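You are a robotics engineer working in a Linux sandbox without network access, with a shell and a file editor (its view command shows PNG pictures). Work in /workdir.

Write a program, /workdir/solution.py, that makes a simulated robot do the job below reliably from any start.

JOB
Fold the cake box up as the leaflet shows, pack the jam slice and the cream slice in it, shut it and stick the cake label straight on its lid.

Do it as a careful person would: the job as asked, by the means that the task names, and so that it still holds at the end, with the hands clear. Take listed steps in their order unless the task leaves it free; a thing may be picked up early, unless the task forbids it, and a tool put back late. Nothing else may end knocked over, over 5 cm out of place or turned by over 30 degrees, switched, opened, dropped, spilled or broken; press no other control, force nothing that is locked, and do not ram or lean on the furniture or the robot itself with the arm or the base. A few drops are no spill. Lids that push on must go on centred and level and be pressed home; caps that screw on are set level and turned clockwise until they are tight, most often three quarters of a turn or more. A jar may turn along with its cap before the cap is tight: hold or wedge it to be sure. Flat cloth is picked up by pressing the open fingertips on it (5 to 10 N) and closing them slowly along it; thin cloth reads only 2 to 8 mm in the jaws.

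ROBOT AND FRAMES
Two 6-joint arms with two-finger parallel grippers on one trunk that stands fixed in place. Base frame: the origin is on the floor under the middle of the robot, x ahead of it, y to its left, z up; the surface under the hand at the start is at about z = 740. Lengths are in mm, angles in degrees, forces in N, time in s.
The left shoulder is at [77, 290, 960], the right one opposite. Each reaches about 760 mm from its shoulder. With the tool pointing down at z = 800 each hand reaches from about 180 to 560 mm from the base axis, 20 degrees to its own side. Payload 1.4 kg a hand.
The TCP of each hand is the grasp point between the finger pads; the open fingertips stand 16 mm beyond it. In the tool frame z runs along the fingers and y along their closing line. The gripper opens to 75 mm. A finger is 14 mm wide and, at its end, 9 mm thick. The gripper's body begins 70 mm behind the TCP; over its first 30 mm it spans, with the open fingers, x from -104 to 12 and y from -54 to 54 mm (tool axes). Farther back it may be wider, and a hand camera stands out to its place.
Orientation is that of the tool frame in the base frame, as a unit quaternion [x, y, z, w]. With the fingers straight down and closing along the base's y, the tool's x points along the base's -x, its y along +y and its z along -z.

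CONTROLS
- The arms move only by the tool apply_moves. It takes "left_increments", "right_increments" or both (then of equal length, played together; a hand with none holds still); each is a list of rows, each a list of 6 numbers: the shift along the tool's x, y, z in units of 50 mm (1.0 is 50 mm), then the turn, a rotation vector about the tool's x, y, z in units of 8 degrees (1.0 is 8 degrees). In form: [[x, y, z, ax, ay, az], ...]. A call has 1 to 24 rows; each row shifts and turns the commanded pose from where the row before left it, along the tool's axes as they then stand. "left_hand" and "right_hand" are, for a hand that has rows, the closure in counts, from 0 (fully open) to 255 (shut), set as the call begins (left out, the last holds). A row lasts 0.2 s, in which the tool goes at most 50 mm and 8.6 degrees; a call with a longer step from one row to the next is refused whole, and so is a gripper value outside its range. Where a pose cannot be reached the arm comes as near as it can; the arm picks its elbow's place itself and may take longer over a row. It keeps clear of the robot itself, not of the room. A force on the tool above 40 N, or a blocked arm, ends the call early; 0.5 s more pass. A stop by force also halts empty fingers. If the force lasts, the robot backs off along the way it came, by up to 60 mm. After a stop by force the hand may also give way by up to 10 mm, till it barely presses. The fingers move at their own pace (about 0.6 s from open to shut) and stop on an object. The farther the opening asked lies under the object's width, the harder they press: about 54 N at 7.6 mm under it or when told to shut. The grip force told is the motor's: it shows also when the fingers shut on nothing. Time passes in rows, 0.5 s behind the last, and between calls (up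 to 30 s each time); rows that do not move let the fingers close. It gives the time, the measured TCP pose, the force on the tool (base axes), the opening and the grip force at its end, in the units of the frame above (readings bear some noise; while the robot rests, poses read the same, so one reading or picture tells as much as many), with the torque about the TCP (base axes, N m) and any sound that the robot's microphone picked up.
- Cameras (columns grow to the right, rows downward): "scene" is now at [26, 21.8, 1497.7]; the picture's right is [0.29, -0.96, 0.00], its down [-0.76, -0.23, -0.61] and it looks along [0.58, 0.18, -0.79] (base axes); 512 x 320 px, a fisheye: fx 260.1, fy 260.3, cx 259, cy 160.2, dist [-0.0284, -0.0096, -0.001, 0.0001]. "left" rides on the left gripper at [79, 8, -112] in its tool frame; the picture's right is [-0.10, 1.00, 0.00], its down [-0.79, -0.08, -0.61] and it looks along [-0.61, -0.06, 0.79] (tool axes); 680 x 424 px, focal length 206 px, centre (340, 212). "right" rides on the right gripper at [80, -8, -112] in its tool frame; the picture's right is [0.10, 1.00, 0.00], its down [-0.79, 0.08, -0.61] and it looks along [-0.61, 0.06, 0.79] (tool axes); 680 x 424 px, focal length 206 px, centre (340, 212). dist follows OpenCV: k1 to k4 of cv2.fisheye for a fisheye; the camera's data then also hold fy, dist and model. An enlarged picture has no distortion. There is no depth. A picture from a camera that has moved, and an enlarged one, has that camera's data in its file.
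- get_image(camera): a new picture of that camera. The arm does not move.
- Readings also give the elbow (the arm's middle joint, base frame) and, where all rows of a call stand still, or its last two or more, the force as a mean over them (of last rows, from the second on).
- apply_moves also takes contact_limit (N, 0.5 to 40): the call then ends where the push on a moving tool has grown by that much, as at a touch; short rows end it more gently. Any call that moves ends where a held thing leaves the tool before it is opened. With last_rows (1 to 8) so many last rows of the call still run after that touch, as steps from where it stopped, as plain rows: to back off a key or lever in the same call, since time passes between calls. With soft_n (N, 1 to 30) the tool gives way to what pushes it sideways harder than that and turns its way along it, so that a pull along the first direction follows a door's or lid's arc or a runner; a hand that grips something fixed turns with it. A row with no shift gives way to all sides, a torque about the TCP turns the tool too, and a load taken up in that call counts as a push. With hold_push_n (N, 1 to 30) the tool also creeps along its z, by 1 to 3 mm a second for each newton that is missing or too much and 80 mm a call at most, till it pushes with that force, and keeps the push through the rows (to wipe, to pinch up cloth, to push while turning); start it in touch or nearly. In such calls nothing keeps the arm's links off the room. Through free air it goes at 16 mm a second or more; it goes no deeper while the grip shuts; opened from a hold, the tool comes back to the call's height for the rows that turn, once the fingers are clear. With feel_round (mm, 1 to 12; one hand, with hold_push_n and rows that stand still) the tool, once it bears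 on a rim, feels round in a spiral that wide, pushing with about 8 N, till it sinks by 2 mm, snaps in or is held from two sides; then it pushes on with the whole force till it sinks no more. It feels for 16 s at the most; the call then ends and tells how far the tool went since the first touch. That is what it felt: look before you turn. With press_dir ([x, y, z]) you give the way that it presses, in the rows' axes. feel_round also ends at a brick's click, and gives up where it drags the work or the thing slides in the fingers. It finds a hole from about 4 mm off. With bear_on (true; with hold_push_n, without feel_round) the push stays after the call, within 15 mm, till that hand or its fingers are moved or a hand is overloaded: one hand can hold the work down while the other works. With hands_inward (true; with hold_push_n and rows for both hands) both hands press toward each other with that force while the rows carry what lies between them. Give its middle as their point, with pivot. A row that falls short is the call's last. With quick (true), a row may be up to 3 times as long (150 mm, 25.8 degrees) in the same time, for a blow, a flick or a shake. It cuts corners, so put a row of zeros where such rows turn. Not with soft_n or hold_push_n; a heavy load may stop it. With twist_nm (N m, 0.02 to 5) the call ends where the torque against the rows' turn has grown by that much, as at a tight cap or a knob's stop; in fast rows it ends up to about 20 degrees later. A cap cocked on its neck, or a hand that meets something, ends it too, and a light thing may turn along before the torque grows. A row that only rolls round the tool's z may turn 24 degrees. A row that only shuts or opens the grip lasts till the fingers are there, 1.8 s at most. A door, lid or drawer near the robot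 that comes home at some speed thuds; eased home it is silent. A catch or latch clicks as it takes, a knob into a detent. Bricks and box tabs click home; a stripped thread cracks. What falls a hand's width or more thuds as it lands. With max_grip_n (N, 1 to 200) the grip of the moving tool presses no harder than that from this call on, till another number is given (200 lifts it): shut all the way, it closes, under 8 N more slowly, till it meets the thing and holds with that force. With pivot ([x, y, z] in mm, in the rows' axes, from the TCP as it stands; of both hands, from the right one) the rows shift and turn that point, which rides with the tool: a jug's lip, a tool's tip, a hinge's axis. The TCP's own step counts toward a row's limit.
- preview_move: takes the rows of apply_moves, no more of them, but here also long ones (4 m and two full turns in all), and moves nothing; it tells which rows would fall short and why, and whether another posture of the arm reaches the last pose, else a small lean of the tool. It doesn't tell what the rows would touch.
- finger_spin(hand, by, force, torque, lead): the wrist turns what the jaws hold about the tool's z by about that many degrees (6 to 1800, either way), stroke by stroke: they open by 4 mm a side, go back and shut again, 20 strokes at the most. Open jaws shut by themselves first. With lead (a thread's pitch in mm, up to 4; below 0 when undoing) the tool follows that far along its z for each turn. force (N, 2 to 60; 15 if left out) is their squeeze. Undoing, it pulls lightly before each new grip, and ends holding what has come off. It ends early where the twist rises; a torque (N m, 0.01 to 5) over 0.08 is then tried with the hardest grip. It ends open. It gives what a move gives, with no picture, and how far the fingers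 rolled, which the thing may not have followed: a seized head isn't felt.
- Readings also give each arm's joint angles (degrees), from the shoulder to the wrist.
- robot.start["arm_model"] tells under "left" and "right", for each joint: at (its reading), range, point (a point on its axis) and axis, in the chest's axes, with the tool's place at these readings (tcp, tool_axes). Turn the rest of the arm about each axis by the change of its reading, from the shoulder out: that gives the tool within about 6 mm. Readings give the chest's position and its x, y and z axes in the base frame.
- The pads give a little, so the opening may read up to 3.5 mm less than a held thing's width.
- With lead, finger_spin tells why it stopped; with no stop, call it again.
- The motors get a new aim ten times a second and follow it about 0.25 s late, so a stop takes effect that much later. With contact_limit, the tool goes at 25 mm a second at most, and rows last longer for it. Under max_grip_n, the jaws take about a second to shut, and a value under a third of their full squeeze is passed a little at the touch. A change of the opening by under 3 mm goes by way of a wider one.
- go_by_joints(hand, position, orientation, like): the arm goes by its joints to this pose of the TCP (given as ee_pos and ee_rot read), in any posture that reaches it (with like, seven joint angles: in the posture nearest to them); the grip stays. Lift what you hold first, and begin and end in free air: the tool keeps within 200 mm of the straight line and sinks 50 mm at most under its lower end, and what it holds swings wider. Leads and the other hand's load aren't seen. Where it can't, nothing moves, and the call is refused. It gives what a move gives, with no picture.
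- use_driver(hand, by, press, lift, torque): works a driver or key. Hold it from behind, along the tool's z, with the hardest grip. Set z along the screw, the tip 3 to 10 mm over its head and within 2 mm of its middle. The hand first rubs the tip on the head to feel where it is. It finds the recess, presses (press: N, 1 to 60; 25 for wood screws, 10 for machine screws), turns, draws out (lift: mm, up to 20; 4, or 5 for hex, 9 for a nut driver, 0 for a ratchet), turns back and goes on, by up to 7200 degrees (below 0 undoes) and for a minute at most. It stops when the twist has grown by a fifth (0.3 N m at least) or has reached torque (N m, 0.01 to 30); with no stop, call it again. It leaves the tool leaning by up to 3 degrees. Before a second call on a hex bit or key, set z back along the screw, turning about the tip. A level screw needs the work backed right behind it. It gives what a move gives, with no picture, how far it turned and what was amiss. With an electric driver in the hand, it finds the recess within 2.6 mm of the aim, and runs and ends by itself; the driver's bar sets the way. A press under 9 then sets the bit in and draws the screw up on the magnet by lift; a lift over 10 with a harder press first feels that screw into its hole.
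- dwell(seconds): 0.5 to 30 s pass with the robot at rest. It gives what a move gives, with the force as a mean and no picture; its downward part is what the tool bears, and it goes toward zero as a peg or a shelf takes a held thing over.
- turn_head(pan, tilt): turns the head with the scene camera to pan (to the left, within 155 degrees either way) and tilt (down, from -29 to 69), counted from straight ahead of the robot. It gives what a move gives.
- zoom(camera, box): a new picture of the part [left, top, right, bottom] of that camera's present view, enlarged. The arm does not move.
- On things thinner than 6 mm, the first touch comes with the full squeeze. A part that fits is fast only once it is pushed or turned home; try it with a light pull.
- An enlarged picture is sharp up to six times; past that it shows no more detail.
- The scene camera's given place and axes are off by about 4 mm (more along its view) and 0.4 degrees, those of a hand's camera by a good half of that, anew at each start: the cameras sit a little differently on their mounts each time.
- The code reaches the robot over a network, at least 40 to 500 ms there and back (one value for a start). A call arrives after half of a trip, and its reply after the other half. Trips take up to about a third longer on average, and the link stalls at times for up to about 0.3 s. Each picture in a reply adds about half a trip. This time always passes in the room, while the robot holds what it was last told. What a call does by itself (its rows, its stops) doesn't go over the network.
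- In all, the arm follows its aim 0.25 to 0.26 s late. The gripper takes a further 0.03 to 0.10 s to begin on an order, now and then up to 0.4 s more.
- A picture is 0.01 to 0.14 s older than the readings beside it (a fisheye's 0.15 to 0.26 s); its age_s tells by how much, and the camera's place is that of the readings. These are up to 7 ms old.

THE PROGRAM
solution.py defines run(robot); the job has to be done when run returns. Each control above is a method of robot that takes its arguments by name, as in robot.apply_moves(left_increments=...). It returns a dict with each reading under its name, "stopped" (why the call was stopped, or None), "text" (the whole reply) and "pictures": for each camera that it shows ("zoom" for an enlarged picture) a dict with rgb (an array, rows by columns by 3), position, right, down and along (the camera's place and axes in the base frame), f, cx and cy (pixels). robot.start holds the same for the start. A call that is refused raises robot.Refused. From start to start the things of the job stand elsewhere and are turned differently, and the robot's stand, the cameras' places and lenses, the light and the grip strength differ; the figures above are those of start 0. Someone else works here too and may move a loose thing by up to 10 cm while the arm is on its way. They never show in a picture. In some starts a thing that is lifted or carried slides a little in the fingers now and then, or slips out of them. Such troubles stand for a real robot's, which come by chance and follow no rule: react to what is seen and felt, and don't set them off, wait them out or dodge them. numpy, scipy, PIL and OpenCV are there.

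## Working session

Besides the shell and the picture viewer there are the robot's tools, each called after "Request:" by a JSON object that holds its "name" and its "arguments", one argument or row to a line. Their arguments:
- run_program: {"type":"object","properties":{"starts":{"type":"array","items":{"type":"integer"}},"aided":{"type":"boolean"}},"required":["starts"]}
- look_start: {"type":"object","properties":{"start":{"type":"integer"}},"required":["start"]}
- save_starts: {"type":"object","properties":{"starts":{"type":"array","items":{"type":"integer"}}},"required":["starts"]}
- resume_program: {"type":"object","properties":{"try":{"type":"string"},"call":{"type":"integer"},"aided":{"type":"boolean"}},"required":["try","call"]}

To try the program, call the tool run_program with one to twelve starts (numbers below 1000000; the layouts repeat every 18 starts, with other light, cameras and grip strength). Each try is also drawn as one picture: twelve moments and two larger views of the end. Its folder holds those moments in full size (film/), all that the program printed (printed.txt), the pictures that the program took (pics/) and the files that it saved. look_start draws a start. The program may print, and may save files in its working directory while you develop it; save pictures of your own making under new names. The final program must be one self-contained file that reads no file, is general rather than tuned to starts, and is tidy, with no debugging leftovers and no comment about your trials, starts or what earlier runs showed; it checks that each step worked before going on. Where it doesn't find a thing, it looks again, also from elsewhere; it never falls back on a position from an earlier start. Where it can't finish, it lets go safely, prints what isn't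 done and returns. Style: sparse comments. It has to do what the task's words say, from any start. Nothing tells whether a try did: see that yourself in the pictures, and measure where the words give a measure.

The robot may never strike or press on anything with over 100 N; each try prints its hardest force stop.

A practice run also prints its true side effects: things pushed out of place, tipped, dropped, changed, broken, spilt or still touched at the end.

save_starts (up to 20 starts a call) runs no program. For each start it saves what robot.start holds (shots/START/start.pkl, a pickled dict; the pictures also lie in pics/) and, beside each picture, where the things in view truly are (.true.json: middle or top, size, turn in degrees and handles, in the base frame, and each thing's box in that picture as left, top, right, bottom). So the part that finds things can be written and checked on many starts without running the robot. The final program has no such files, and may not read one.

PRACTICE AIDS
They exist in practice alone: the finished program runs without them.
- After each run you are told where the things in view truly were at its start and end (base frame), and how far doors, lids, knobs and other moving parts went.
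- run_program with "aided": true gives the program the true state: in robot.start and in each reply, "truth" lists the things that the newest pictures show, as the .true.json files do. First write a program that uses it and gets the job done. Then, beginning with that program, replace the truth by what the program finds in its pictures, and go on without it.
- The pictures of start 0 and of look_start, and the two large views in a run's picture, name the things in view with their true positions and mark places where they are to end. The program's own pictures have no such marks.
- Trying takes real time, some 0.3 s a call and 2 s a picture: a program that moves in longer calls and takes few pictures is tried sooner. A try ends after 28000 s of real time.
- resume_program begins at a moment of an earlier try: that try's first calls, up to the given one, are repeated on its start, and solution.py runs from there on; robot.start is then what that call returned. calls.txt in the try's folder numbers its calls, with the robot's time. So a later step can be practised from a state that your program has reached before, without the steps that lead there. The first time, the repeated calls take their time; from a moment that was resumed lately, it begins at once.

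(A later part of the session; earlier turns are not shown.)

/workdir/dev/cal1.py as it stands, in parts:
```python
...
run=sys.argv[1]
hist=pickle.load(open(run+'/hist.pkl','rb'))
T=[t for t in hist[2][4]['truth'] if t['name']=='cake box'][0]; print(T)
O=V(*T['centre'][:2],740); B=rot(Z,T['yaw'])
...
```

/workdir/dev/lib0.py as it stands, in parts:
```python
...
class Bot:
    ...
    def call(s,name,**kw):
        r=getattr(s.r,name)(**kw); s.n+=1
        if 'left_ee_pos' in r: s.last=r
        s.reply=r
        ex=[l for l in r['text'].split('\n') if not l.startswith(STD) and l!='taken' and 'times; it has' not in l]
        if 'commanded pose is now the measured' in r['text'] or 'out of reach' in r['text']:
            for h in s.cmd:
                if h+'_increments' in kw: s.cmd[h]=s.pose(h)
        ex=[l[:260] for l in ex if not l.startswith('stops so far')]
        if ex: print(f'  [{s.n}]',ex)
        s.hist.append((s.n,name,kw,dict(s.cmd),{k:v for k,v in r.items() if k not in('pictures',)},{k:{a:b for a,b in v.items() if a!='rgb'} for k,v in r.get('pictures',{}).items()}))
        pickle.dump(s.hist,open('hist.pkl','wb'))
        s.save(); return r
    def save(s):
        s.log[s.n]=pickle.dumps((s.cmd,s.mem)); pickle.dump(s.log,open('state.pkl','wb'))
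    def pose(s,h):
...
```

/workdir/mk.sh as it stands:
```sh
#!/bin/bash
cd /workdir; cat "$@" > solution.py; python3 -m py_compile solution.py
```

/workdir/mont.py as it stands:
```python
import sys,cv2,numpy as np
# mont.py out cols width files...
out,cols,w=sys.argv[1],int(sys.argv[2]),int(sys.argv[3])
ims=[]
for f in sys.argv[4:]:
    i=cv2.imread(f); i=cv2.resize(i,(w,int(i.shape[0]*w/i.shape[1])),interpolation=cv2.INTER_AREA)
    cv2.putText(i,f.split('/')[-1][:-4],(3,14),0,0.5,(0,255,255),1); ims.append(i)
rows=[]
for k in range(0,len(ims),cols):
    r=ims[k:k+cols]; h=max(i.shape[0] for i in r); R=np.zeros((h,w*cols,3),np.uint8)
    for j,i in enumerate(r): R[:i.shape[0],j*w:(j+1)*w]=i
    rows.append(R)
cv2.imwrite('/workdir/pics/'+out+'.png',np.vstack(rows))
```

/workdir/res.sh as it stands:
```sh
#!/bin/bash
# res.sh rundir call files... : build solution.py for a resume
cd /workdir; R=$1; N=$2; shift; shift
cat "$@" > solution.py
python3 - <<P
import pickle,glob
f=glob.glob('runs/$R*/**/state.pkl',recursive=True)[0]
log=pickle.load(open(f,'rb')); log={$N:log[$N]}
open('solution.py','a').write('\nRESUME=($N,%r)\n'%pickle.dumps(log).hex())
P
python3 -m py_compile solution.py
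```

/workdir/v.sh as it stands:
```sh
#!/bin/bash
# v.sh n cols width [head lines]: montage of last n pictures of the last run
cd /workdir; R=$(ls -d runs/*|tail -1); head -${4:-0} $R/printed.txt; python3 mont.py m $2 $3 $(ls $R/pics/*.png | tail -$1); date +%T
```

```bash
cd /workdir; cat runs/*/printed.txt | grep -o "\['.*" | sed 's/[0-9.-]\+/N/g' | sort | uniq -c | sort -rn | cut -c1-420 | head -24; cat dev/e4.py; cat runs/014_start3/calls.txt | head -8
```

```text
      6 ['right hand out of reach, approached as far as the arm can: row N (row N: the arm would meet the other arm; short by N mm and N degrees)']
      5 ['stops so far: N']
      3 ['left hand out of reach, approached as far as the arm can: row N (row N: the arm would meet the other arm; short by N mm and N degrees)', 'right hand out of reach, approached as far as the arm can: row N (row N: the arm would meet the other arm; short by N mm and N degrees)', 'stops so far: N', 'stopped in row N (left hand): the arm was blocked (arm near the other arm); the commanded pose is now the measured
      3 ['left hand out of reach, approached as far as the arm can: row N (row N: joint N at its end (N is at the shoulder); short by N mm and N degrees)']
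      1 ['stopped', 'text', 'clock', 'left_ee_pos', 'left_ee_rot', 'left_force', 'left_moment', 'left_finger_gap', 'left_gripper_force', 'left_joint angles', 'left_elbow', 'right_ee_pos', 'right_ee_rot', 'right_force', 'right_moment', 'right_finger_gap', 'right_gripper_force', 'right_joint angles', 'right_elbow', 'chest position', 'chest axes', 'head pan, tilt', 'truth', 'pictures'])
      1 ['stopped', 'text', 'clock', 'left_ee_pos', 'left_ee_rot', 'left_force', 'left_moment', 'left_finger_gap', 'left_gripper_force', 'left_joint angles', 'left_elbow', 'right_ee_pos', 'right_ee_rot', 'right_force', 'right_moment', 'right_finger_gap', 'right_gripper_force', 'right_joint angles', 'right_elbow', "left joints allow a turn about the tool's z of", "right joints allow a turn about the tool's z of", 'che
def run(robot):
    b=Bot(robot)
    B=rot(Z,-83); O=V(313,-47,740); W=lambda u,v,z:O+B@V(u,v,z); Q=rot(Z,7)
    L=Q@rot(X,-30)@DOWN; R=Q@rot(X,45)@DOWN; F=(0,-37.5,16)
    c=b.pic('scene')
    for u,z in ((164,-6),(170,-2),(176,2),(180,6),(182,12),(182,20),(175,35),(160,55)):
        b.move(right=tip(W(u,0,z),R,F),step=5,hold=1); b.show((u,z),['right']); b.angles()
        if z in(2,12,55): b.zoom('scene',c,W(170,0,20),45)
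    cr=b.pic('right')
1 1.4 s turn_head
2 3.8 s apply_moves
3 3.8 s get_image
4 3.9 s zoom
5 6.6 s apply_moves
6 6.6 s get_image
7 7.8 s apply_moves
8 7.9 s get_image
```

```bash
cd /workdir
cat > dev/lib1.py <<'E'
import numpy as np, cv2, time, pickle
from scipy.spatial.transform import Rotation as Rot
np.set_printoptions(precision=1, suppress=True, linewidth=200)
RESUME=None
HANDS=('left','right')
def V(*a): return np.array(a,float)
def norm(v): return float(np.sqrt(np.dot(v,v)))
def unit(v):
    v=np.asarray(v,float); return v/norm(v)
def cross(a,b): return np.array([a[1]*b[2]-a[2]*b[1],a[2]*b[0]-a[0]*b[2],a[0]*b[1]-a[1]*b[0]])
def expm(w): return cv2.Rodrigues(np.radians(np.asarray(w,float)))[0]
def logm(R): return np.degrees(Rot.from_matrix(R).as_rotvec())
def rot(axis,deg): return expm(unit(axis)*deg)
def sind(a): return np.sin(np.radians(a))
def cosd(a): return np.cos(np.radians(a))
X,Y,Z=np.eye(3)
DOWN=np.diag([-1.,1,-1])
def frame(z,x):
    z=unit(z); x=unit(np.asarray(x,float)-z*np.dot(x,z)); return np.column_stack([x,cross(z,x),z])
def tip(p,R,off=(0,0,16)): return (np.asarray(p,float)-R@V(*off),R)
JP=V([60,300,919],[80,300,960],[80,300,1224],[325,300,1284],[364.5,300,1210],[325,300,1174.7])
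JA=V([0,0,-1],[0,1,0],[0,1,0],[0,1,0],[1,0,0],[0,0,1])
Q0=V(0,0,90,90,90,0); QLO=V(-148,-88,2,-88,2,-118); QHI=V(173,118,175,88,178,118)
def fk(h,q):
    m=V(1,1 if h=='left' else -1,1); pts=np.vstack([JP,(281,300,1043.7)])*m; ax=JA*(m if h=='left' else -m); R=DOWN
    for j in range(6):
        Q=expm(ax[j]*(q[j]-Q0[j])); o=pts[j].copy()
        pts[j:]=(pts[j:]-o)@Q.T+o; ax[j:]=ax[j:]@Q.T; R=Q@R
    p=pts[6]
    return p,R,np.vstack([np.cross(ax,p-pts[:6]).T,ax.T]),pts[:6]
def ik(h,p,R,q=None):
    q=V(10,35,90,50,90,10) if q is None else np.array(q,float)
    for _ in range(40):
        p0,R0,J,_=fk(h,q); e=np.r_[p-p0,200*np.radians(logm(R@R0.T))]; J[3:]*=200
        if np.abs(e).max()<.02: break
        d=np.degrees(np.linalg.solve(J.T@J+4*np.eye(6),J.T@e)); q=np.clip(q+d*min(1,20/np.abs(d).max()),QLO,QHI)
    return q,norm(e)
def joints(r,h): return np.delete(V(*r[h+'_joint angles']),2)
def proj(c,P):
    d=np.asarray(P,float)-c['position']; x,y,z=d@c['right'],d@c['down'],d@c['along']
    if c.get('model')=='fisheye':
        r=np.hypot(x,y)+1e-9; t=np.arctan2(r,z); k=c['dist']; td=t*(1+k[0]*t**2+k[1]*t**4+k[2]*t**6+k[3]*t**8)
        return np.stack([c['cx']+c['f']*td*x/r,c['cy']+c['fy']*td*y/r],-1)
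    return np.stack([c['cx']+c['f']*x/z,c['cy']+c['f']*y/z],-1)
STD=('clock','left_','right_','chest','head pan','left joints','right joints')
class Bot:
    def __init__(s,robot):
        s.r=robot; s.last=s.reply=robot.start; s.n=0; s.log={}; s.mem={}; s.hist=[]
        s.off={h:np.zeros(6) for h in HANDS}
        s.cmd={h:s.read(h) for h in HANDS}; s.aim=dict(s.cmd)
        if RESUME:
            s.n,s.log=RESUME[0],pickle.loads(bytes.fromhex(RESUME[1])); s.cmd,s.aim,s.off,s.mem=pickle.loads(s.log[s.n])
    def call(s,name,**kw):
        r=getattr(s.r,name)(**kw); s.n+=1
        if 'left_ee_pos' in r: s.last=r
        s.reply=r
        ex=[l for l in r['text'].split('\n') if not l.startswith(STD) and l!='taken' and 'times; it has' not in l]
        if 'commanded pose is now the measured' in r['text'] or 'out of reach' in r['text']:
            for h in s.cmd:
                if h+'_increments' in kw: s.cmd[h]=s.read(h)
        ex=[l[:260] for l in ex if not l.startswith('stops so far')]
        if ex: print(f'  [{s.n}]',ex)
        s.hist.append((s.n,name,kw,dict(s.cmd),{k:v for k,v in r.items() if k not in('pictures',)},{k:{a:b for a,b in v.items() if a!='rgb'} for k,v in r.get('pictures',{}).items()}))
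        pickle.dump(s.hist,open('hist.pkl','wb'))
        s.save(); return r
    def save(s):
        s.log[s.n]=pickle.dumps((s.cmd,s.aim,s.off,s.mem)); pickle.dump(s.log,open('state.pkl','wb'))
    def read(s,h):
        return np.array(s.last[h+'_ee_pos']),Rot.from_quat(s.last[h+'_ee_rot']).as_matrix()
    def q(s,h): return joints(s.last,h)
    def shift(s,h,p,R,sign):
        q,_=ik(h,p,R,s.q(h)); a,A=fk(h,q)[:2]; b,B=fk(h,q+sign*s.off[h])[:2]
        return p+b-a,B@A.T@R
    def pose(s,h): return s.shift(h,*s.read(h),1)
    def at(s,h,off=(0,0,16)):
        p,R=s.pose(h); return p+R@V(*off)
    def path(s,left=None,right=None,step=35,turn=7,hold=0,raw=False,**kw):
        T={h:t for h,t in(('left',left),('right',right)) if t is not None}
        if not raw:
            for h,t in T.items(): s.aim[h]=t[-1]
            T={h:[s.shift(h,np.array(p,float),R,-1) for p,R in t] for h,t in T.items()}
        rows={h:[] for h in T}; poses={h:[] for h in T}; cur=dict(s.cmd)
        for k in range(max(len(t) for t in T.values())):
            n=1; tg={h:t[min(k,len(t)-1)] for h,t in T.items()}
            for h,(p,R) in tg.items():
                p0,R0=cur[h]
                n=max(n,int(np.ceil(norm(p-p0)/step)),int(np.ceil(norm(logm(R0.T@R))/turn)))
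            for h,(p,R) in tg.items():
                p0,R0=cur[h]; w=logm(R0.T@R)/n
                for i in range(n):
                    Ri=R0@expm(w*i)
                    rows[h].append([float(x) for x in(*(Ri.T@(p-p0)/n/50),*(w/8))])
                    poses[h].append((p0+(p-p0)*(i+1)/n,R0@expm(w*(i+1))))
                cur[h]=(p,R)
        for h in T: rows[h]+=[[0.]*6]*hold; poses[h]+=[cur[h]]*hold
        N=len(rows[h])
        for i in range(0,N,24):
            for h in T: s.cmd[h]=poses[h][min(i+24,N)-1]
            s.call('apply_moves',**{h+'_increments':r[i:i+24] for h,r in rows.items()},**kw)
            if s.last['stopped'] or 'out of reach' in s.last['text']: break
        return s.last
    def move(s,left=None,right=None,**kw):
        return s.path(None if left is None else [left],None if right is None else [right],**kw)
    def still(s,hands,n=1,**kw):
        return s.call('apply_moves',**{h+'_increments':[[0.]*6]*n for h in hands},**kw)
    def grip(s,h,gap,n=1,**kw):
        return s.still([h],n,**{h+'_hand':int(round(np.clip(255*(1-gap/75),0,255)))},**kw)
    def settle(s,*hands,n=2,tol=.7):
        for _ in range(n):
            T={}
            for h in hands:
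                p,R=s.pose(h); dp=s.aim[h][0]-p; w=logm(s.aim[h][1]@R.T)
                if norm(dp)>tol or norm(w)>tol: T[h]=(s.cmd[h][0]+dp,expm(w)@s.cmd[h][1])
            if not T: break
            s.move(**T,raw=True)
    def local(s,p): return s.mem['B'].T@(p-s.mem['O']) if 'O' in s.mem else p
    def show(s,tag='',hands=HANDS,off=(0,0,16)):
        for h in hands:
            p,R=s.read(h); pc,Rc=s.cmd[h]; B=s.mem.get('B',np.eye(3)); Rt=B.T@s.pose(h)[1]
            print(f'[{s.n}]',tag,h[0],s.local(s.at(h,off)),'lean',np.degrees(np.arctan2(-Rt[:2,2],-Rt[2,2])),'err',B.T@(p-pc),B.T@logm(R@Rc.T),'F',B.T@V(*s.last[h+'_force']),'q',np.round(s.q(h)).astype(int),'gap',s.last[h+'_finger_gap'],s.last[h+'_gripper_force'])
    def pic(s,cam): return s.call('get_image',camera=cam)['pictures'][cam]
    def zoom(s,cam,c,P,half):
        u,v=proj(c,P); H,W=c['rgb'].shape[:2]
        u=np.clip(u,half,W-half); v=np.clip(v,half,H-half)
        return s.call('zoom',camera=cam,box=[int(u-half),int(v-half),int(u+half),int(v+half)])['pictures']['zoom']
    def truth(s):
        return {t['name'].replace('cake box ',''):t for t in s.reply.get('truth',[])}
    def angles(s,tag=''):
        T=s.truth(); b=T.get('cake box',{})
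        print(f'[{s.n}]',tag,b.get('centre'),b.get('yaw'),b.get('tilt'),{''.join(w[0] for w in n.split()):int(t['now']) for n,t in sorted(T.items()) if 'now' in t})
E
cat > dev/e8.py <<'E'
def run(robot):
    b=Bot(robot); b.off={'right':V(.6,-.26,.63,-1.18,.66,-4.12),'left':V(-.04,.63,-.64,1.76,.43,.26)}
    O=V(407,-41,740); B=rot(Z,-89); b.mem.update(O=O,B=B); W=lambda u,v,z:O+B@V(u,v,z)
    b.call('turn_head',pan=0,tilt=62)
    b.move(left=(V(250,330,960),DOWN),right=(V(250,-330,960),DOWN)); c=b.pic('scene')
    # right hand: camera side +u, closing along v
    R0=frame(-Z,B@X); print('tool y in box',B.T@R0[:,1])
    R=rot(B@X,1.3)@R0
    b.move(right=tip(W(25,-66,10),R)); b.settle('right'); b.show('above',['right'])
    b.still(['right'],8,hold_push_n=16,bear_on=True); print(b.last['text']); b.show('press',['right'])
    b.zoom('right',b.pic('right'),b.at('right'),90)
    b.grip('right',0,8,max_grip_n=10,hold_push_n=16,bear_on=True); b.show('grip',['right']); b.angles()
    b.zoom('right',b.pic('right'),b.at('right'),90)
    for k in range(4):
        g=b.last['right_finger_gap']
        b.call('apply_moves',right_increments=[[0,0,0,-.25,0,0]]*3,pivot=[0,-g/2,16],hold_push_n=16,bear_on=True); b.show('roll',['right']); b.angles()
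        b.zoom('scene',c,W(25,-66,20),35)
E
./mk.sh dev/lib1.py dev/e8.py; python3 - <<'E'
exec(open('/workdir/dev/lib1.py').read())
B=rot(Z,-89);R0=frame(-Z,B@X);print(B.T@R0); R=rot(B@X,1.3)@R0; print(B.T@R@V(0,37,16),B.T@R@V(0,-37,16))
print(B.T@R0@expm([-10,0,0])@V(0,70,0))
E
```

```text
[[ 1.  0.  0.]
 [ 0. -1.  0.]
 [ 0.  0. -1.]]
[ -0.  -36.6 -16.8] [  0.   37.4 -15.2]
[  0.  -68.9  12.2]
```

Request:
{"name": "run_program", "arguments": {
  "starts": [3],
  "aided": true
}}

```text
start 3: the program ran to its end; ended at 24 s after 20 calls; force stops 0; side effects: bx box is still touched; picture: runs/015_start3/film.png
truly, at the start (base frame, mm): cake box middle [407.0, -41.0, 741.0], turned -89.0 degrees; jam slice middle [354.0, 199.0, 753.0], turned -63.0 degrees; cake box inside top [411.0, -41.0, 742.0], turned -89.0 degrees; cream slice middle [621.0, 228.0, 753.0], turned -139.0 degrees; cake label middle [468.0, -371.0, 815.0], turned -108.0 degrees; cake box right front ear middle [339.0, -145.0, 741.0], turned to -0.0 degrees (shut 90.0, open 0.0); cake box left front ear middle [335.0, 61.0, 741.0], turned to -0.0 degrees (shut 90.0, open 0.0); cake box right outer wall middle [409.0, -153.0, 741.0], turned to -0.0 degrees (shut 90.0, open 0.0); cake box right wall top middle [409.0, -181.0, 741.0], turned to -0.0 degrees (shut 90.0, open 0.0); cake box front wall middle [335.0, -42.0, 741.0], turned to 0.0 degrees (shut 90.0, open 0.0); cake box right inner wall middle [410.0, -209.0, 741.0], turned to -0.0 degrees (shut 90.0, open 0.0); cake box left outer wall middle [405.0, 71.0, 741.0], turned to -0.0 degrees (shut 90.0, open 0.0); cake box left wall top middle [405.0, 99.0, 741.0], turned to -0.0 degrees (shut 90.0, open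 0.0); cake box left inner wall middle [404.0, 127.0, 741.0], turned to -0.0 degrees (shut 90.0, open 0.0); cake box right back ear middle [479.0, -143.0, 741.0], turned to 0.0 degrees (shut 90.0, open 0.0); cake box left back ear middle [475.0, 63.0, 741.0], turned to 0.0 degrees (shut 90.0, open 0.0)
truly, at the end (base frame, mm): cake box middle [397.0, -40.0, 741.0], turned -89.0 degrees; jam slice middle [354.0, 199.0, 753.0], turned -63.0 degrees; cake box inside top [401.0, -40.0, 742.0], turned -89.0 degrees; cream slice middle [621.0, 228.0, 753.0], turned -139.0 degrees; cake label middle [468.0, -371.0, 815.0], turned -108.0 degrees; cake box front wall middle [325.0, -41.0, 741.0], turned to 0.2 degrees (shut 90.0, open 0.0); cake box right front ear middle [329.0, -144.0, 741.0], turned to 0.1 degrees (shut 90.0, open 0.0); cake box right outer wall middle [399.0, -152.0, 741.0], turned to 0.2 degrees (shut 90.0, open 0.0); cake box back wall middle [469.0, -38.0, 741.0], turned to 0.1 degrees (shut 90.0, open 0.0); cake box right wall top middle [399.0, -180.0, 741.0], turned to -0.0 degrees (shut 90.0, open 0.0); cake box right back ear middle [469.0, -142.0, 741.0], turned to 0.2 degrees (shut 90.0, open 0.0); cake box left front ear middle [325.0, 62.0, 741.0], turned to 0.0 degrees (shut 90.0, open 0.0); cake box left outer wall middle [395.0, 72.0, 741.0], turned to 0.2 degrees (shut 90.0, open 0.0); cake box right inner wall middle [400.0, -208.0, 741.0], turned to -0.0 degrees (shut 90.0, open 0.0); cake box left back ear middle [465.0, 64.0, 741.0], turned to -0.0 degrees (shut 90.0, open 0.0); cake box left wall top middle [394.0, 100.0, 741.0], turned to 0.0 degrees (shut 90.0, open 0.0)
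truly, parts that move: cake box right front ear turns from 90 (shut) to 0 (open) degrees: -0 at the start, -0 to 0.1 on the way, 0.1 at the end; cake box left front ear turns from 90 (shut) to 0 (open) degrees: -0 at the start, -0 to -0 on the way, 0 at the end; cake box right outer wall turns from 90 (shut) to 0 (open) degrees: -0 at the start, -0 to 0.2 on the way, 0.2 at the end; cake box right wall top turns from 90 (shut) to 0 (open) degrees: -0 at the start, -0 to -0 on the way, -0 at the end; cake box front wall turns from 90 (shut) to 0 (open) degrees: 0 at the start, 0 to 6.5 on the way, 0.2 at the end; cake box right inner wall turns from 90 (shut) to 0 (open) degrees: -0 at the start, -0 to -0 on the way, -0 at the end; cake box left outer wall turns from 90 (shut) to 0 (open) degrees: -0 at the start, -0 to 0.2 on the way, 0.2 at the end; cake box left wall top turns from 90 (shut) to 0 (open) degrees: -0 at the start, -0 to -0 on the way, 0 at the end
lock: 10.9
left_ee_pos: [252.7, 331.3, 956.5]
left_ee_rot: [0.002, 1.0, 0.001, 0.014]
left_force: [1.0, -0.8, -0.5]
left_mean force: [0.87, -0.5, 0.08]
left_moment: [0.02, 0.03, 0.03]
left_finger_gap: 74.8
left_gripper_force: 0.0
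left_joint angles: [-7.6, -8.5, 0.0, 117.5, 69.4, 89.9, -7.7]
left_elbow: [41.3, 300.7, 1221.9]
right_ee_pos: [338.5, -67.5, 756.4]
right_ee_rot: [-0.685, 0.729, -0.002, 0.0]
right_force: [-4.4, -5.1, 13.1]
right_mean force: [-2.29, -1.78, 10.23]
right_still pressing with: 16
right_moment: [0.1, 0.41, 0.06]
right_finger_gap: 74.9
right_gripper_force: 0.0
right_joint angles: [44.6, 42.5, 0.0, 100.2, 37.4, 90.3, -41.8]
right_elbow: [201.1, -159.8, 1154.3]
right joints allow a turn about the tool's z of: [170.0, -70.0]
chest position: [-0.1, -0.1, 959.9]
chest axes: [[1.0, 0.0, 0.0001], [0.0, 1.0, 0.0], [-0.0001, 0.0, 1.0]]
head pan, tilt: [0.0, 62.0]
[7] press r [ 22.8 -65.5  -0.1] lean [-0.1 -1.2] err [-1.8  0.6 -8.8] [0.2 0.1 0. ] F [ 5.  -4.5 13.1] q [ 45  42 100  37  90 -42] gap 74.9 0.0
[10] grip r [ 23.7 -67.   -0.3] lean [-0.7 -1. ] err [-1.1 -0.9 -9. ] [-0.  -0.6 -0.3] F [ 1.5 -2.9 14.2] q [ 45  43 100  38  90 -41] gap 66.2 7.4
[10]  [405.0, -41.0, 741.0] -89.0 0 {'bw': 0, 'fw': 0, 'lbe': 0, 'lfe': 0, 'low': 0, 'lwt': 0, 'rbe': 0, 'rfe': 0, 'riw': 0, 'row': 0, 'rwt': 0}
[13] roll r [ 23.9 -67.2   2.1] lean [-1.4  4. ] err [-1.1  0.3 -6. ] [-5.1 -1.1 -0.1] F [ 2.8 -7.9 15.7] q [ 43  46  94  45  88 -43] gap 66.2 5.7
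[13]  [405.0, -41.0, 741.0] -89.0 0 {'bw': 0, 'fw': 6, 'lbe': 0, 'lfe': 0, 'low': 0, 'lwt': 0, 'rbe': 0, 'rfe': 0, 'riw': 0, 'row': 0, 'rwt': 0}
[15] roll r [ 23.3 -59.8   4.7] lean [-0.4  9.1] err [-1.3  9.  -3. ] [-10.1  -0.2  -0.5] F [-1.3 -1.1 12.7] q [ 41  49  87  52  84 -45] gap 48.9 0.0
[15]  [404.0, -41.0, 741.0] -89.0 0 {'bw': 0, 'fw': 0, 'lbe': 0, 'lfe': 0, 'low': 0, 'lwt': 0, 'rbe': 0, 'rfe': 0, 'riw': 0, 'row': 0, 'rwt': 0}
[17] roll r [ 21.  -52.4   4.3] lean [ 0.5 13.5] err [-3.3 17.6 -3.2] [-14.5   0.9  -0. ] F [-2.   3.5 12.6] q [ 39  53  79  58  81 -48] gap 25.5 0.0
[17]  [402.0, -40.0, 741.0] -89.0 0 {'bw': 0, 'fw': 0, 'lbe': 0, 'lfe': 0, 'low': 0, 'lwt': 0, 'rbe': 0, 'rfe': 0, 'riw': 0, 'row': 0, 'rwt': 0}
[19] roll r [ 20.4 -45.3   1.8] lean [ 1.3 18.3] err [-3.6 26.  -5.5] [-19.3   1.8   0.2] F [ 0.6  1.3 13.6] q [ 37  59  71  66  77 -51] gap 0.0 39.2
[19]  [397.0, -40.0, 741.0] -89.0 0 {'bw': 0, 'fw': 0, 'lbe': 0, 'lfe': 0, 'low': 0, 'lwt': 0, 'rbe': 0, 'rfe': 0, 'riw': 0, 'row': 0, 'rwt': 0}
```

```bash
cd /workdir; ./v.sh 8 4 450 0
```

```text
11:16:18
```

View /workdir/pics/m.png

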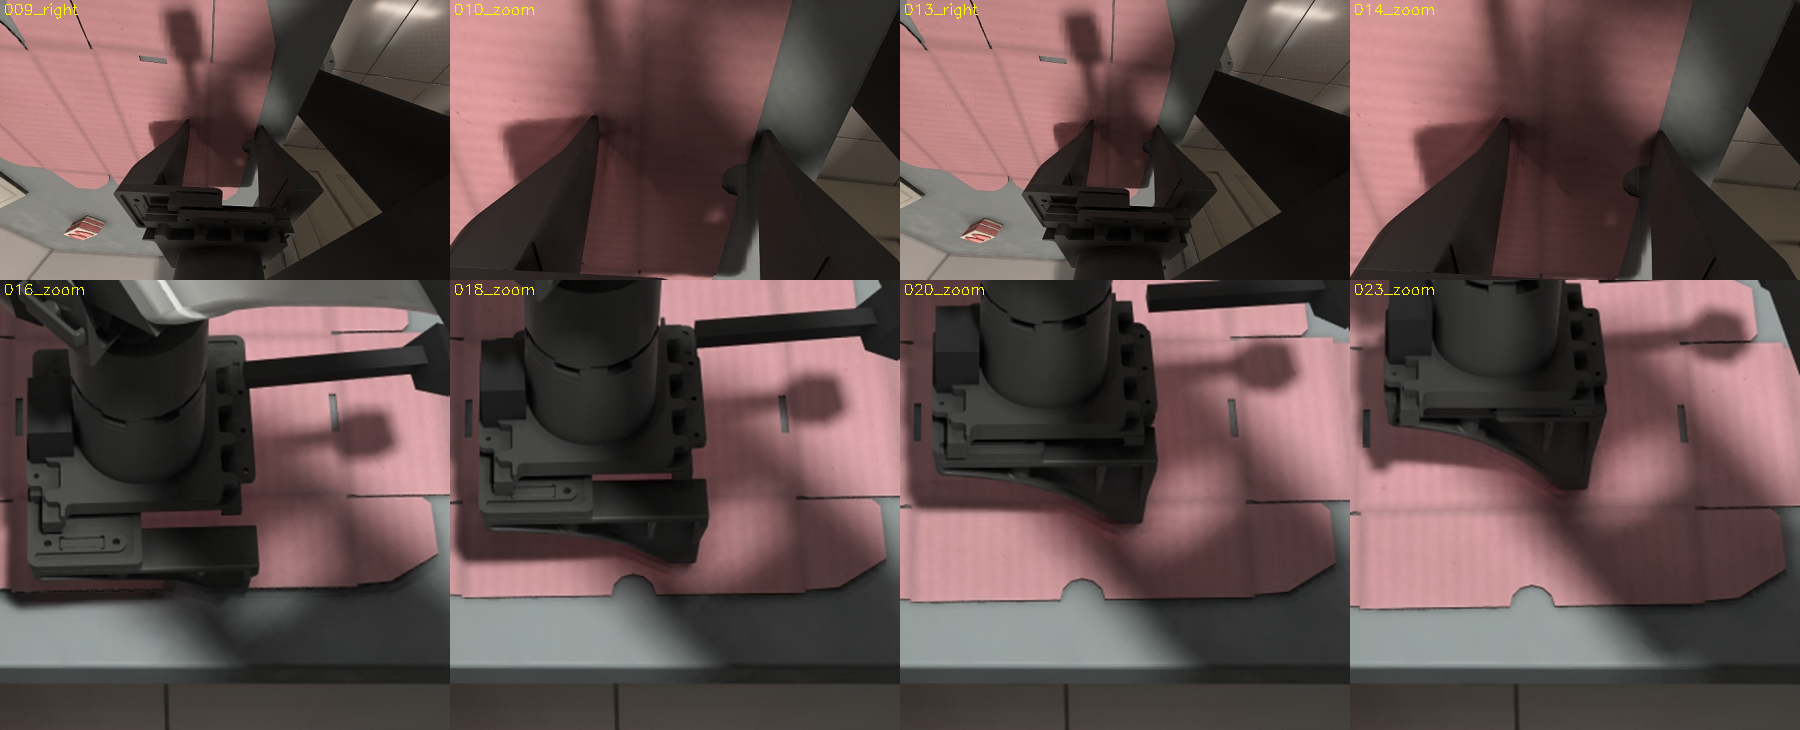

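```bash
cd /workdir; cat > dev/e9.py <<'E'
def where(b):
    t=b.truth()['cake box']; O=V(*t['centre'][:2],740); B=rot(Z,t['yaw']); b.mem.update(O=O,B=B)
    return O,B,lambda u,v,z:O+B@V(u,v,z)
def run(robot):
    b=Bot(robot); b.off={'right':V(.6,-.26,.63,-1.18,.66,-4.12),'left':V(-.04,.63,-.64,1.76,.43,.26)}
    b.call('turn_head',pan=0,tilt=62)
    b.move(left=(V(250,330,960),DOWN),right=(V(250,-330,960),DOWN)); c=b.pic('scene')
    for F,N,beta in((20,30,0),(4,16,0),(12,25,25),(12,25,-25),(12,25,40)):
        O,B,W=where(b); print('----',F,N,beta)
        R=rot(B@X,1.3)@rot(B@Y,beta)@frame(-Z,B@X)
        b.move(right=tip(W(25,-66,12),R),right_hand=0); b.settle('right')
        b.still(['right'],8,hold_push_n=N); b.show('press',['right'])
        b.grip('right',0,6,max_grip_n=F,hold_push_n=N); b.show('grip',['right']); g=b.last['right_finger_gap']
        ax=R.T@B@X; dn=list(R.T@-Z)
        b.call('apply_moves',right_increments=[[0,0,0,*(-ax*.6)]]*4,pivot=[0,-g/2,16],hold_push_n=N,press_dir=dn); b.show('roll',['right']); b.angles()
        b.cmd['right']=b.read('right'); p,R=b.pose('right')
        b.move(right=(p+V(0,0,40),R),right_hand=0); b.angles()
E
./mk.sh dev/lib1.py dev/e9.py
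```

```text
(no output)
```

Request:
{"name": "run_program", "arguments": {
  "starts": [3],
  "aided": true
}}

```text
start 3: the program ran to its end; ended at 80 s after 38 calls; force stops 1, the hardest at 43 N; side effects: bx box is still touched; picture: runs/016_start3/film.png
truly, at the start (base frame, mm): cake box middle [407.0, -41.0, 741.0], turned -89.0 degrees; jam slice middle [354.0, 199.0, 753.0], turned -63.0 degrees; cake box inside top [411.0, -41.0, 742.0], turned -89.0 degrees; cream slice middle [621.0, 228.0, 753.0], turned -139.0 degrees; cake label middle [468.0, -371.0, 815.0], turned -108.0 degrees; cake box right front ear middle [339.0, -145.0, 741.0], turned to -0.0 degrees (shut 90.0, open 0.0); cake box left front ear middle [335.0, 61.0, 741.0], turned to -0.0 degrees (shut 90.0, open 0.0); cake box right outer wall middle [409.0, -153.0, 741.0], turned to -0.0 degrees (shut 90.0, open 0.0); cake box right wall top middle [409.0, -181.0, 741.0], turned to -0.0 degrees (shut 90.0, open 0.0); cake box front wall middle [335.0, -42.0, 741.0], turned to 0.0 degrees (shut 90.0, open 0.0); cake box right inner wall middle [410.0, -209.0, 741.0], turned to -0.0 degrees (shut 90.0, open 0.0); cake box left outer wall middle [405.0, 71.0, 741.0], turned to -0.0 degrees (shut 90.0, open 0.0); cake box left wall top middle [405.0, 99.0, 741.0], turned to -0.0 degrees (shut 90.0, open 0.0); cake box left inner wall middle [404.0, 127.0, 741.0], turned to -0.0 degrees (shut 90.0, open 0.0); cake box right back ear middle [479.0, -143.0, 741.0], turned to 0.0 degrees (shut 90.0, open 0.0); cake box left back ear middle [475.0, 63.0, 741.0], turned to 0.0 degrees (shut 90.0, open 0.0)
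truly, at the end (base frame, mm): cake box middle [445.0, -35.0, 741.0], turned -91.0 degrees; jam slice middle [354.0, 199.0, 753.0], turned -63.0 degrees; cake box inside top [449.0, -35.0, 742.0], turned -91.0 degrees; cream slice middle [621.0, 228.0, 753.0], turned -139.0 degrees; cake label middle [468.0, -371.0, 815.0], turned -108.0 degrees; cake box front wall middle [373.0, -33.0, 744.0], turned to 6.4 degrees (shut 90.0, open 0.0); cake box right front ear middle [372.0, -136.0, 744.0], turned to 0.0 degrees (shut 90.0, open 0.0); cake box right outer wall middle [442.0, -147.0, 741.0], turned to 0.1 degrees (shut 90.0, open 0.0); cake box right wall top middle [442.0, -175.0, 741.0], turned to -0.0 degrees (shut 90.0, open 0.0); cake box left front ear middle [377.0, 70.0, 744.0], turned to 0.4 degrees (shut 90.0, open 0.0); cake box back wall middle [517.0, -36.0, 741.0], turned to 0.0 degrees (shut 90.0, open 0.0); cake box right inner wall middle [441.0, -203.0, 741.0], turned to -0.0 degrees (shut 90.0, open 0.0); cake box right back ear middle [512.0, -139.0, 741.0], turned to 0.4 degrees (shut 90.0, open 0.0); cake box left outer wall middle [447.0, 77.0, 741.0], turned to 0.4 degrees (shut 90.0, open 0.0); cake box left wall top middle [448.0, 106.0, 741.0], turned to -0.1 degrees (shut 90.0, open 0.0); cake box left back ear middle [517.0, 67.0, 741.0], turned to 0.5 degrees (shut 90.0, open 0.0)
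truly, parts that move: cake box right front ear turns from 90 (shut) to 0 (open) degrees: -0 at the start, -0 to -0 on the way, 0 at the end; cake box left front ear turns from 90 (shut) to 0 (open) degrees: -0 at the start, -0 to 0.4 on the way, 0.4 at the end; cake box right outer wall turns from 90 (shut) to 0 (open) degrees: -0 at the start, -0 to 0.6 on the way, 0.1 at the end; cake box right wall top turns from 90 (shut) to 0 (open) degrees: -0 at the start, -0.1 to -0 on the way, -0 at the end; cake box front wall turns from 90 (shut) to 0 (open) degrees: 0 at the start, 0 to 26.7 on the way, 6.4 at the end; cake box right inner wall turns from 90 (shut) to 0 (open) degrees: -0 at the start, -0 to -0 on the way, -0 at the end; cake box left outer wall turns from 90 (shut) to 0 (open) degrees: -0 at the start, -0 to 0.9 on the way, 0.4 at the end; cake box left wall top turns from 90 (shut) to 0 (open) degrees: -0 at the start, -0.1 to -0 on the way, -0.1 at the end
 'rfe': 0, 'riw': 0, 'row': 0, 'rwt': 0}
---- 12 25 25
[21] press r [ 19.9 -65.5   1.3] lean [24.6 -1.1] err [-15.5   1.7 -30.2] [-1.1  3.6 -0.3] F [ 7.2 -7.2 25.7] q [ 35  32 120  14  70 -50] gap 75.0 0.8
[22] grip r [ 19.2 -64.7   1.3] lean [24.3 -1.3] err [-16.2   2.4 -30.2] [-0.9  3.3 -0.3] F [ 4.8 -3.3 23.2] q [ 35  32 120  14  70 -50] gap 56.6 8.2
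[23] roll r [ 19.1 -62.4  10.8] lean [26.3 17.4] err [-16.1   9.5 -19.1] [-19.5   4.4  -1. ] F [ 3.1 -4.8 21.2] q [ 30  43  98  42  59 -54] gap 55.0 9.1
[23]  [414.0, -37.0, 741.0] -89.0 0 {'bw': 0, 'fw': 26, 'lbe': 0, 'lfe': 0, 'low': 0, 'lwt': 0, 'rbe': 0, 'rfe': 0, 'riw': 0, 'row': 0, 'rwt': 0}
[24]  [414.0, -37.0, 741.0] -89.0 0 {'bw': 0, 'fw': 6, 'lbe': 0, 'lfe': 0, 'low': 0, 'lwt': 0, 'rbe': 0, 'rfe': 0, 'riw': 0, 'row': 0, 'rwt': 0}
---- 12 25 -25
[28] press r [ 30.5 -65.3   2.3] lean [-25.  -1.] err [  7.9 -12.  -25.8] [-1.1 -3.8  1.4] F [-11.3   0.9  18.7] q [ 50  63  70  67 106 -33] gap 74.9 0.1
[29] grip r [ 33.8 -66.    2.4] lean [-25.4  -1.5] err [ 11.1 -12.8 -25.7] [-0.7 -4.2  1.4] F [-6.3 -4.3 17.9] q [ 50  62  71  66 106 -32] gap 48.7 8.4
[30] roll r [ 34.7 -63.4  10. ] lean [-25.9  16.3] err [ 12.2  -6.  -16.9] [-18.4  -3.2   1.8] F [-2.2 -6.4 20.1] q [ 46  74  47  88  96 -42] gap 46.8 9.8
[30]  [422.0, -46.0, 741.0] -88.0 0 {'bw': 0, 'fw': 25, 'lbe': 0, 'lfe': 0, 'low': 0, 'lwt': 0, 'rbe': 0, 'rfe': 0, 'riw': 0, 'row': 0, 'rwt': 0}
[31]  [431.0, -54.0, 741.0] -89.0 0 {'bw': 0, 'fw': 8, 'lbe': 0, 'lfe': 0, 'low': 0, 'lwt': 0, 'rbe': 0, 'rfe': 0, 'riw': 0, 'row': 0, 'rwt': 0}
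---- 12 25 40
  [32] ['stopped in row 10 (right hand): the force on the tool passed its limit at 43 N (the readings are from after the stop); the commanded pose is now the measured one']
[35] press r [ 17.6 -60.2   3.3] lean [39.6 -2.6] err [ -7.4   2.5 -17. ] [-0.8 -1.5 -1.5] F [11.1 -4.9 16.9] q [ 25  33 124   4  55 -53] gap 74.9 0.0
[36] grip r [  4.6 -60.9   3.5] lean [41.3 -1.9] err [-19.9   2.1 -17.2] [-0.1  0.2  0.1] F [ 6.  -3.2 13.8] q [ 26  34 123   2  54 -53] gap 47.4 8.0
[37] roll r [  0.7 -59.   12.1] lean [46.1 18. ] err [-23.    8.4  -7.2] [-20.1   3.9  -0.6] F [ 8.2 -9.9 20.9] q [ 22  44 102  31  42 -55] gap 46.5 11.8
[37]  [445.0, -35.0, 741.0] -91.0 0 {'bw': 0, 'fw': 26, 'lbe': 0, 'lfe': 0, 'low': 0, 'lwt': 0, 'rbe': 0, 'rfe': 0, 'riw': 0, 'row': 0, 'rwt': 0}
[38]  [445.0, -35.0, 741.0] -91.0 0 {'bw': 0, 'fw': 6, 'lbe': 0, 'lfe': 0, 'low': 0, 'lwt': 0, 'rbe': 0, 'rfe': 0, 'riw': 0, 'row': 0, 'rwt': 0}
```

```bash
cd /workdir; head -14 runs/016_start3/printed.txt | cut -c1-200
```

```text
---- 20 30 0
[7] press r [ 22.4 -64.3  -0.6] lean [-0.3 -1.1] err [ -1.4   1.4 -11.1] [-0.2  0.  -0.2] F [ 3.6 -2.8 19.1] q [ 45  43 100  38  90 -42] gap 74.9 0.0
[8] grip r [ 23.5 -72.6  -2. ] lean [-2.1 -0.8] err [ -0.9  -6.8 -12.4] [-0.6 -1.8 -0.5] F [  2.9 -10.9  29.1] q [ 46  43 100  39  91 -40] gap 50.6 16.6
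  [9] ['stopped in row 4 (right hand): the held thing left the tool; the commanded pose is now the measured one']
[9] roll r [ 29.4 -75.   12.8] lean [-2.4 20. ] err [0. 0. 0.] [0. 0. 0.] F [ 2.7 -4.5  1.1] q [ 39  55  76  66  79 -48] gap 30.9 0.0
[9]  [405.0, -41.0, 741.0] -89.0 0 {'bw': 0, 'fw': 3, 'lbe': 0, 'lfe': 0, 'low': 0, 'lwt': 0, 'rbe': 0, 'rfe': 0, 'riw': 0, 'row': 0, 'rwt': 0}
[10]  [407.0, -41.0, 741.0] -89.0 0 {'bw': 0, 'fw': 3, 'lbe': 0, 'lfe': 0, 'low': 0, 'lwt': 0, 'rbe': 0, 'rfe': 0, 'riw': 0, 'row': 0, 'rwt': 0}
---- 4 16 0
[14] press r [ 24.  -64.    0.4] lean [ 0.3 -1.8] err [ -7.3   8.1 -21.3] [ 1.6  2.3 -0.2] F [ 3.  -1.7 12.2] q [ 44  42 101  36  90 -42] gap 75.1 0.1
[15] grip r [ 24.2 -66.3   0. ] lean [-0.2 -1.2] err [ -7.2   6.  -21.6] [ 1.   1.7 -0.2] F [-0.2 -1.1 11.9] q [ 45  42 101  37  90 -42] gap 64.9 4.1
[16] roll r [ 24.3 -63.7   9.2] lean [ 0.2 17. ] err [ -7.   13.5 -11. ] [-17.1   2.4  -0.8] F [-4.8  4.3 12.8] q [ 39  54  78  62  79 -48] gap 50.4 0.1
[16]  [407.0, -41.0, 741.0] -88.0 0 {'bw': 0, 'fw': 5, 'lbe': 0, 'lfe': 0, 'low': 0, 'lwt': 0, 'rbe': 0, 'rfe': 0, 'riw': 0, 'row': 0, 'rwt': 0}
[17]  [408.0, -42.0, 741.0] -88.0 0 {'bw': 0, 'fw': 5, 'lbe': 0, 'lfe': 0, 'low': 0, 'lwt': 0, 'rbe': 0, 'rfe': 0, 'riw': 0, 'row': 0, 'rwt': 0}
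---- 12 25 25
```

```bash
cd /workdir
cat > dev/e10.py <<'E'
def where(b):
    t=b.truth()['cake box']; O=V(*t['centre'][:2],740); B=rot(Z,t['yaw']); b.mem.update(O=O,B=B)
    return O,B,lambda u,v,z:O+B@V(u,v,z)
def run(robot):
    b=Bot(robot); O,B,W=where(b); U,Vv=B[:,0],B[:,1]
    p,R=b.pose('right'); R1=rot(Vv,15)@rot(U,10)@frame(-Z,U); F=(0,37.5,16)
    b.move(right=(p+V(0,0,50),R)); b.move(right=tip(W(50,-108,40),R1,F)); b.cmd['right']=b.read('right')
    L=rot(Vv,-22)@frame(-Z,-Vv)
    b.move(left=tip(W(-45,0,60),L)); b.move(left=tip(W(-45,0,20),L)); b.settle('left'); b.show()
    b.still(['left'],10,hold_push_n=20,bear_on=True,press_dir=list(L.T@-Z)); b.show('hold',['left']); c=b.pic('scene')
    O,B,W=where(b)
    b.move(right=tip(W(50,-106,2),R1,F)); b.settle('right'); b.show('',['right'],F)
    arc=lambda a,r:tip(W(50,-46-r*cosd(a),max(1,r*sind(a)-4)),R1,F)
    b.path(right=[arc(a,42) for a in(5,15,30,45)],step=8,hold=1); b.show('45',['right'],F); b.angles(); b.zoom('scene',c,W(0,-40,20),50)
    b.path(right=[tip(W(50,-110,20),R1,F),tip(W(50,-110,3),R1,F)],step=8); b.angles('rest')
    for top in(70,90,110,130):
        b.path(right=[arc(a,42) for a in range(15,top+1,10)],step=12,hold=1); b.show(top,['right'],F); b.angles()
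        b.path(right=[tip(W(50,-70,35),R1,F),tip(W(50,-110,20),R1,F),tip(W(50,-110,6),R1,F)],step=12); b.angles('rest')
    b.zoom('scene',c,W(0,-40,20),50)
    for k in range(2): b.call('dwell',seconds=15); b.angles('wait')
E
./res.sh 016 38 dev/lib1.py dev/e10.py;python3 - <<'E'
exec(open('/workdir/dev/lib1.py').read())
U,Vv=X,Y
for R in(rot(Vv,15)@rot(U,10)@frame(-Z,U),rot(Vv,-22)@frame(-Z,-Vv)): print(-R[:,2],R[:,1])
E
```

```text
[ 0.3 -0.2  1. ] [-0.  -1.  -0.2]
[-0.4 -0.   0.9] [-0.9  0.  -0.4]
```

Request:
{"name": "resume_program", "arguments": {
  "try": "runs/016_start3",
  "call": 38,
  "aided": true
}}

```text
start 3: the program ran to its end; ended at 149 s after 25 calls; force stops 2, the hardest at 45 N; side effects: bx box left side is still touched; picture: runs/017_start3/film.png
truly, at the start (base frame, mm): cake box middle [407.0, -41.0, 741.0], turned -89.0 degrees; jam slice middle [354.0, 199.0, 753.0], turned -63.0 degrees; cake box inside top [411.0, -41.0, 742.0], turned -89.0 degrees; cream slice middle [621.0, 228.0, 753.0], turned -139.0 degrees; cake label middle [468.0, -371.0, 815.0], turned -108.0 degrees; cake box right front ear middle [339.0, -145.0, 741.0], turned to -0.0 degrees (shut 90.0, open 0.0); cake box left front ear middle [335.0, 61.0, 741.0], turned to -0.0 degrees (shut 90.0, open 0.0); cake box right outer wall middle [409.0, -153.0, 741.0], turned to -0.0 degrees (shut 90.0, open 0.0); cake box right wall top middle [409.0, -181.0, 741.0], turned to -0.0 degrees (shut 90.0, open 0.0); cake box front wall middle [335.0, -42.0, 741.0], turned to 0.0 degrees (shut 90.0, open 0.0); cake box right inner wall middle [410.0, -209.0, 741.0], turned to -0.0 degrees (shut 90.0, open 0.0); cake box left outer wall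 middle [405.0, 71.0, 741.0], turned to -0.0 degrees (shut 90.0, open 0.0); cake box left wall top middle [405.0, 99.0, 741.0], turned to -0.0 degrees (shut 90.0, open 0.0); cake box left inner wall middle [404.0, 127.0, 741.0], turned to -0.0 degrees (shut 90.0, open 0.0); cake box right back ear middle [479.0, -143.0, 741.0], turned to 0.0 degrees (shut 90.0, open 0.0); cake box left back ear middle [475.0, 63.0, 741.0], turned to 0.0 degrees (shut 90.0, open 0.0)
truly, at the end (base frame, mm): cake box middle [445.0, -55.0, 741.0], turned -89.0 degrees; jam slice middle [354.0, 199.0, 753.0], turned -63.0 degrees; cake box inside top [449.0, -55.0, 742.0], turned -89.0 degrees; cream slice middle [621.0, 228.0, 753.0], turned -139.0 degrees; cake label middle [468.0, -371.0, 815.0], turned -108.0 degrees; cake box right front ear middle [376.0, -160.0, 744.0], turned to 0.6 degrees (shut 90.0, open 0.0); cake box left outer wall middle [443.0, 56.0, 741.0], turned to 0.1 degrees (shut 90.0, open 0.0); cake box left back ear middle [513.0, 49.0, 741.0], turned to 0.9 degrees (shut 90.0, open 0.0); cake box front wall middle [373.0, -57.0, 744.0], turned to 5.4 degrees (shut 90.0, open 0.0); cake box left wall top middle [442.0, 85.0, 741.0], turned to 0.9 degrees (shut 90.0, open 0.0); cake box back wall middle [517.0, -54.0, 741.0], turned to 0.2 degrees (shut 90.0, open 0.0); cake box left front ear middle [373.0, 46.0, 744.0], turned to 0.9 degrees (shut 90.0, open 0.0); cake box right outer wall middle [447.0, -167.0, 741.0], turned to -0.0 degrees (shut 90.0, open 0.0); cake box left inner wall middle [442.0, 112.0, 741.0], turned to -0.1 degrees (shut 90.0, open 0.0); cake box right wall top middle [447.0, -196.0, 741.0], turned to 0.3 degrees (shut 90.0, open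 0.0); cake box left lid wing middle [587.0, 43.0, 741.0], turned to 0.1 degrees (shut 90.0, open 0.0)
truly, parts that move: cake box right front ear turns from 90 (shut) to 0 (open) degrees: -0 at the start, -0 to 0.6 on the way, 0.6 at the end; cake box left front ear turns from 90 (shut) to 0 (open) degrees: -0 at the start, -0 to 1 on the way, 0.9 at the end; cake box right outer wall turns from 90 (shut) to 0 (open) degrees: -0 at the start, -0 to 0.5 on the way, -0 at the end; cake box right wall top turns from 90 (shut) to 0 (open) degrees: -0 at the start, -0.1 to 0.3 on the way, 0.3 at the end; cake box front wall turns from 90 (shut) to 0 (open) degrees: 0 at the start, 0 to 23.5 on the way, 5.4 at the end; cake box right inner wall turns from 90 (shut) to 0 (open) degrees: -0 at the start, -0.1 to -0 on the way, 0 at the end; cake box left outer wall turns from 90 (shut) to 0 (open) degrees: -0 at the start, -0 to 0.5 on the way, 0.1 at the end; cake box left wall top turns from 90 (shut) to 0 (open) degrees: -0 at the start, -0.1 to 0.9 on the way, 0.9 at the end
67.1 -90.3  19.9] lean [12.6 -8.7] err [ 22.  -14.8  -7.7] [-4.2 -0.6 -9.7] F [-0.2 -0.6 -1.1] q [ 28  30 115  22  82 -45] gap 75.0 0.1
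[50]  [445.0, -55.0, 741.0] -89.0 0 {'bw': 0, 'fw': 5, 'lbe': 1, 'lfe': 0, 'liw': 0, 'low': 0, 'lwt': 0, 'rfe': 0, 'riw': 0, 'row': 0, 'rwt': 0}
[52] rest [445.0, -55.0, 741.0] -89.0 0 {'bw': 0, 'fw': 5, 'lbe': 1, 'lfe': 0, 'liw': 0, 'llw': 0, 'low': 0, 'lwt': 0, 'rfe': 0, 'row': 0, 'rwt': 0}
[53] 70 r [ 68.5 -76.8  31.2] lean [12.8 -9.2] err [ 23.5 -13.4  -4.7] [-3.8 -0.3 -9.8] F [ 0.1 -1.  -0.2] q [ 27  30 112  25  82 -46] gap 75.0 0.0
[53]  [445.0, -55.0, 741.0] -89.0 0 {'bw': 0, 'fw': 5, 'lbe': 1, 'lfe': 0, 'liw': 0, 'low': 0, 'lwt': 0, 'rfe': 0, 'riw': 0, 'row': 0, 'rwt': 0}
[54] rest [445.0, -55.0, 741.0] -89.0 0 {'bw': 0, 'fw': 5, 'lbe': 1, 'lfe': 0, 'liw': 0, 'llw': 0, 'low': 0, 'lwt': 0, 'rfe': 0, 'row': 0, 'rwt': 0}
[55] 90 r [ 70.8 -63.6  33.5] lean [12.9 -9.4] err [ 25.8 -14.4  -6. ] [-3.6 -0.2 -9.7] F [-0.7 -0.9  0.1] q [ 26  32 108  27  82 -47] gap 75.0 0.0
[55]  [445.0, -55.0, 741.0] -89.0 0 {'bw': 0, 'fw': 5, 'lbe': 1, 'lfe': 0, 'liw': 0, 'low': 0, 'lwt': 0, 'rfe': 0, 'riw': 0, 'row': 0, 'rwt': 0}
[56] rest [445.0, -55.0, 741.0] -89.0 0 {'bw': 0, 'fw': 5, 'lbe': 1, 'lfe': 0, 'liw': 0, 'llw': 0, 'low': 0, 'lwt': 0, 'rfe': 0, 'row': 0, 'rwt': 0}
[57] 110 r [ 71.8 -49.7  32. ] lean [12.9 -9.4] err [ 26.8 -15.   -6.2] [-3.6 -0.2 -9.7] F [ 0.3 -2.6  0.4] q [ 24  34 105  28  82 -48] gap 75.0 0.1
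[57]  [445.0, -55.0, 741.0] -89.0 0 {'bw': 0, 'lbe': 0, 'lfe': 0, 'liw': 0, 'low': 0, 'lwt': 0, 'rbe': 0, 'rfe': 0, 'riw': 0, 'row': 0, 'rwt': 0}
[58] rest [445.0, -55.0, 741.0] -89.0 0 {'bw': 0, 'fw': 5, 'lbe': 0, 'lfe': 0, 'liw': 0, 'llw': 0, 'low': 0, 'lwt': 0, 'rfe': 0, 'row': 0, 'rwt': 0}
[59] 130 r [ 74.2 -35.9  25.6] lean [13.1 -9.4] err [ 29.3 -14.5  -6.5] [-3.6 -0.1 -9.9] F [ 0.9 -2.2 -0.2] q [ 23  37 102  29  81 -49] gap 75.0 0.1
[59]  [445.0, -55.0, 741.0] -89.0 0 {'bw': 0, 'lbe': 0, 'lfe': 0, 'liw': 0, 'low': 0, 'lwt': 0, 'rbe': 0, 'rfe': 0, 'riw': 0, 'row': 0, 'rwt': 0}
[60] rest [445.0, -55.0, 741.0] -89.0 0 {'bw': 0, 'fw': 5, 'lbe': 0, 'lfe': 0, 'liw': 0, 'llw': 0, 'low': 0, 'lwt': 0, 'rfe': 0, 'row': 0, 'rwt': 0}
[62] wait [445.0, -55.0, 741.0] -89.0 0 {'bw': 0, 'fw': 5, 'lbe': 0, 'lfe': 0, 'liw': 0, 'llw': 0, 'low': 0, 'lwt': 0, 'rfe': 0, 'row': 0, 'rwt': 0}
[63] wait [445.0, -55.0, 741.0] -89.0 0 {'bw': 0, 'fw': 5, 'lbe': 0, 'lfe': 0, 'liw': 0, 'llw': 0, 'low': 0, 'lwt': 0, 'rfe': 0, 'row': 0, 'rwt': 0}
```

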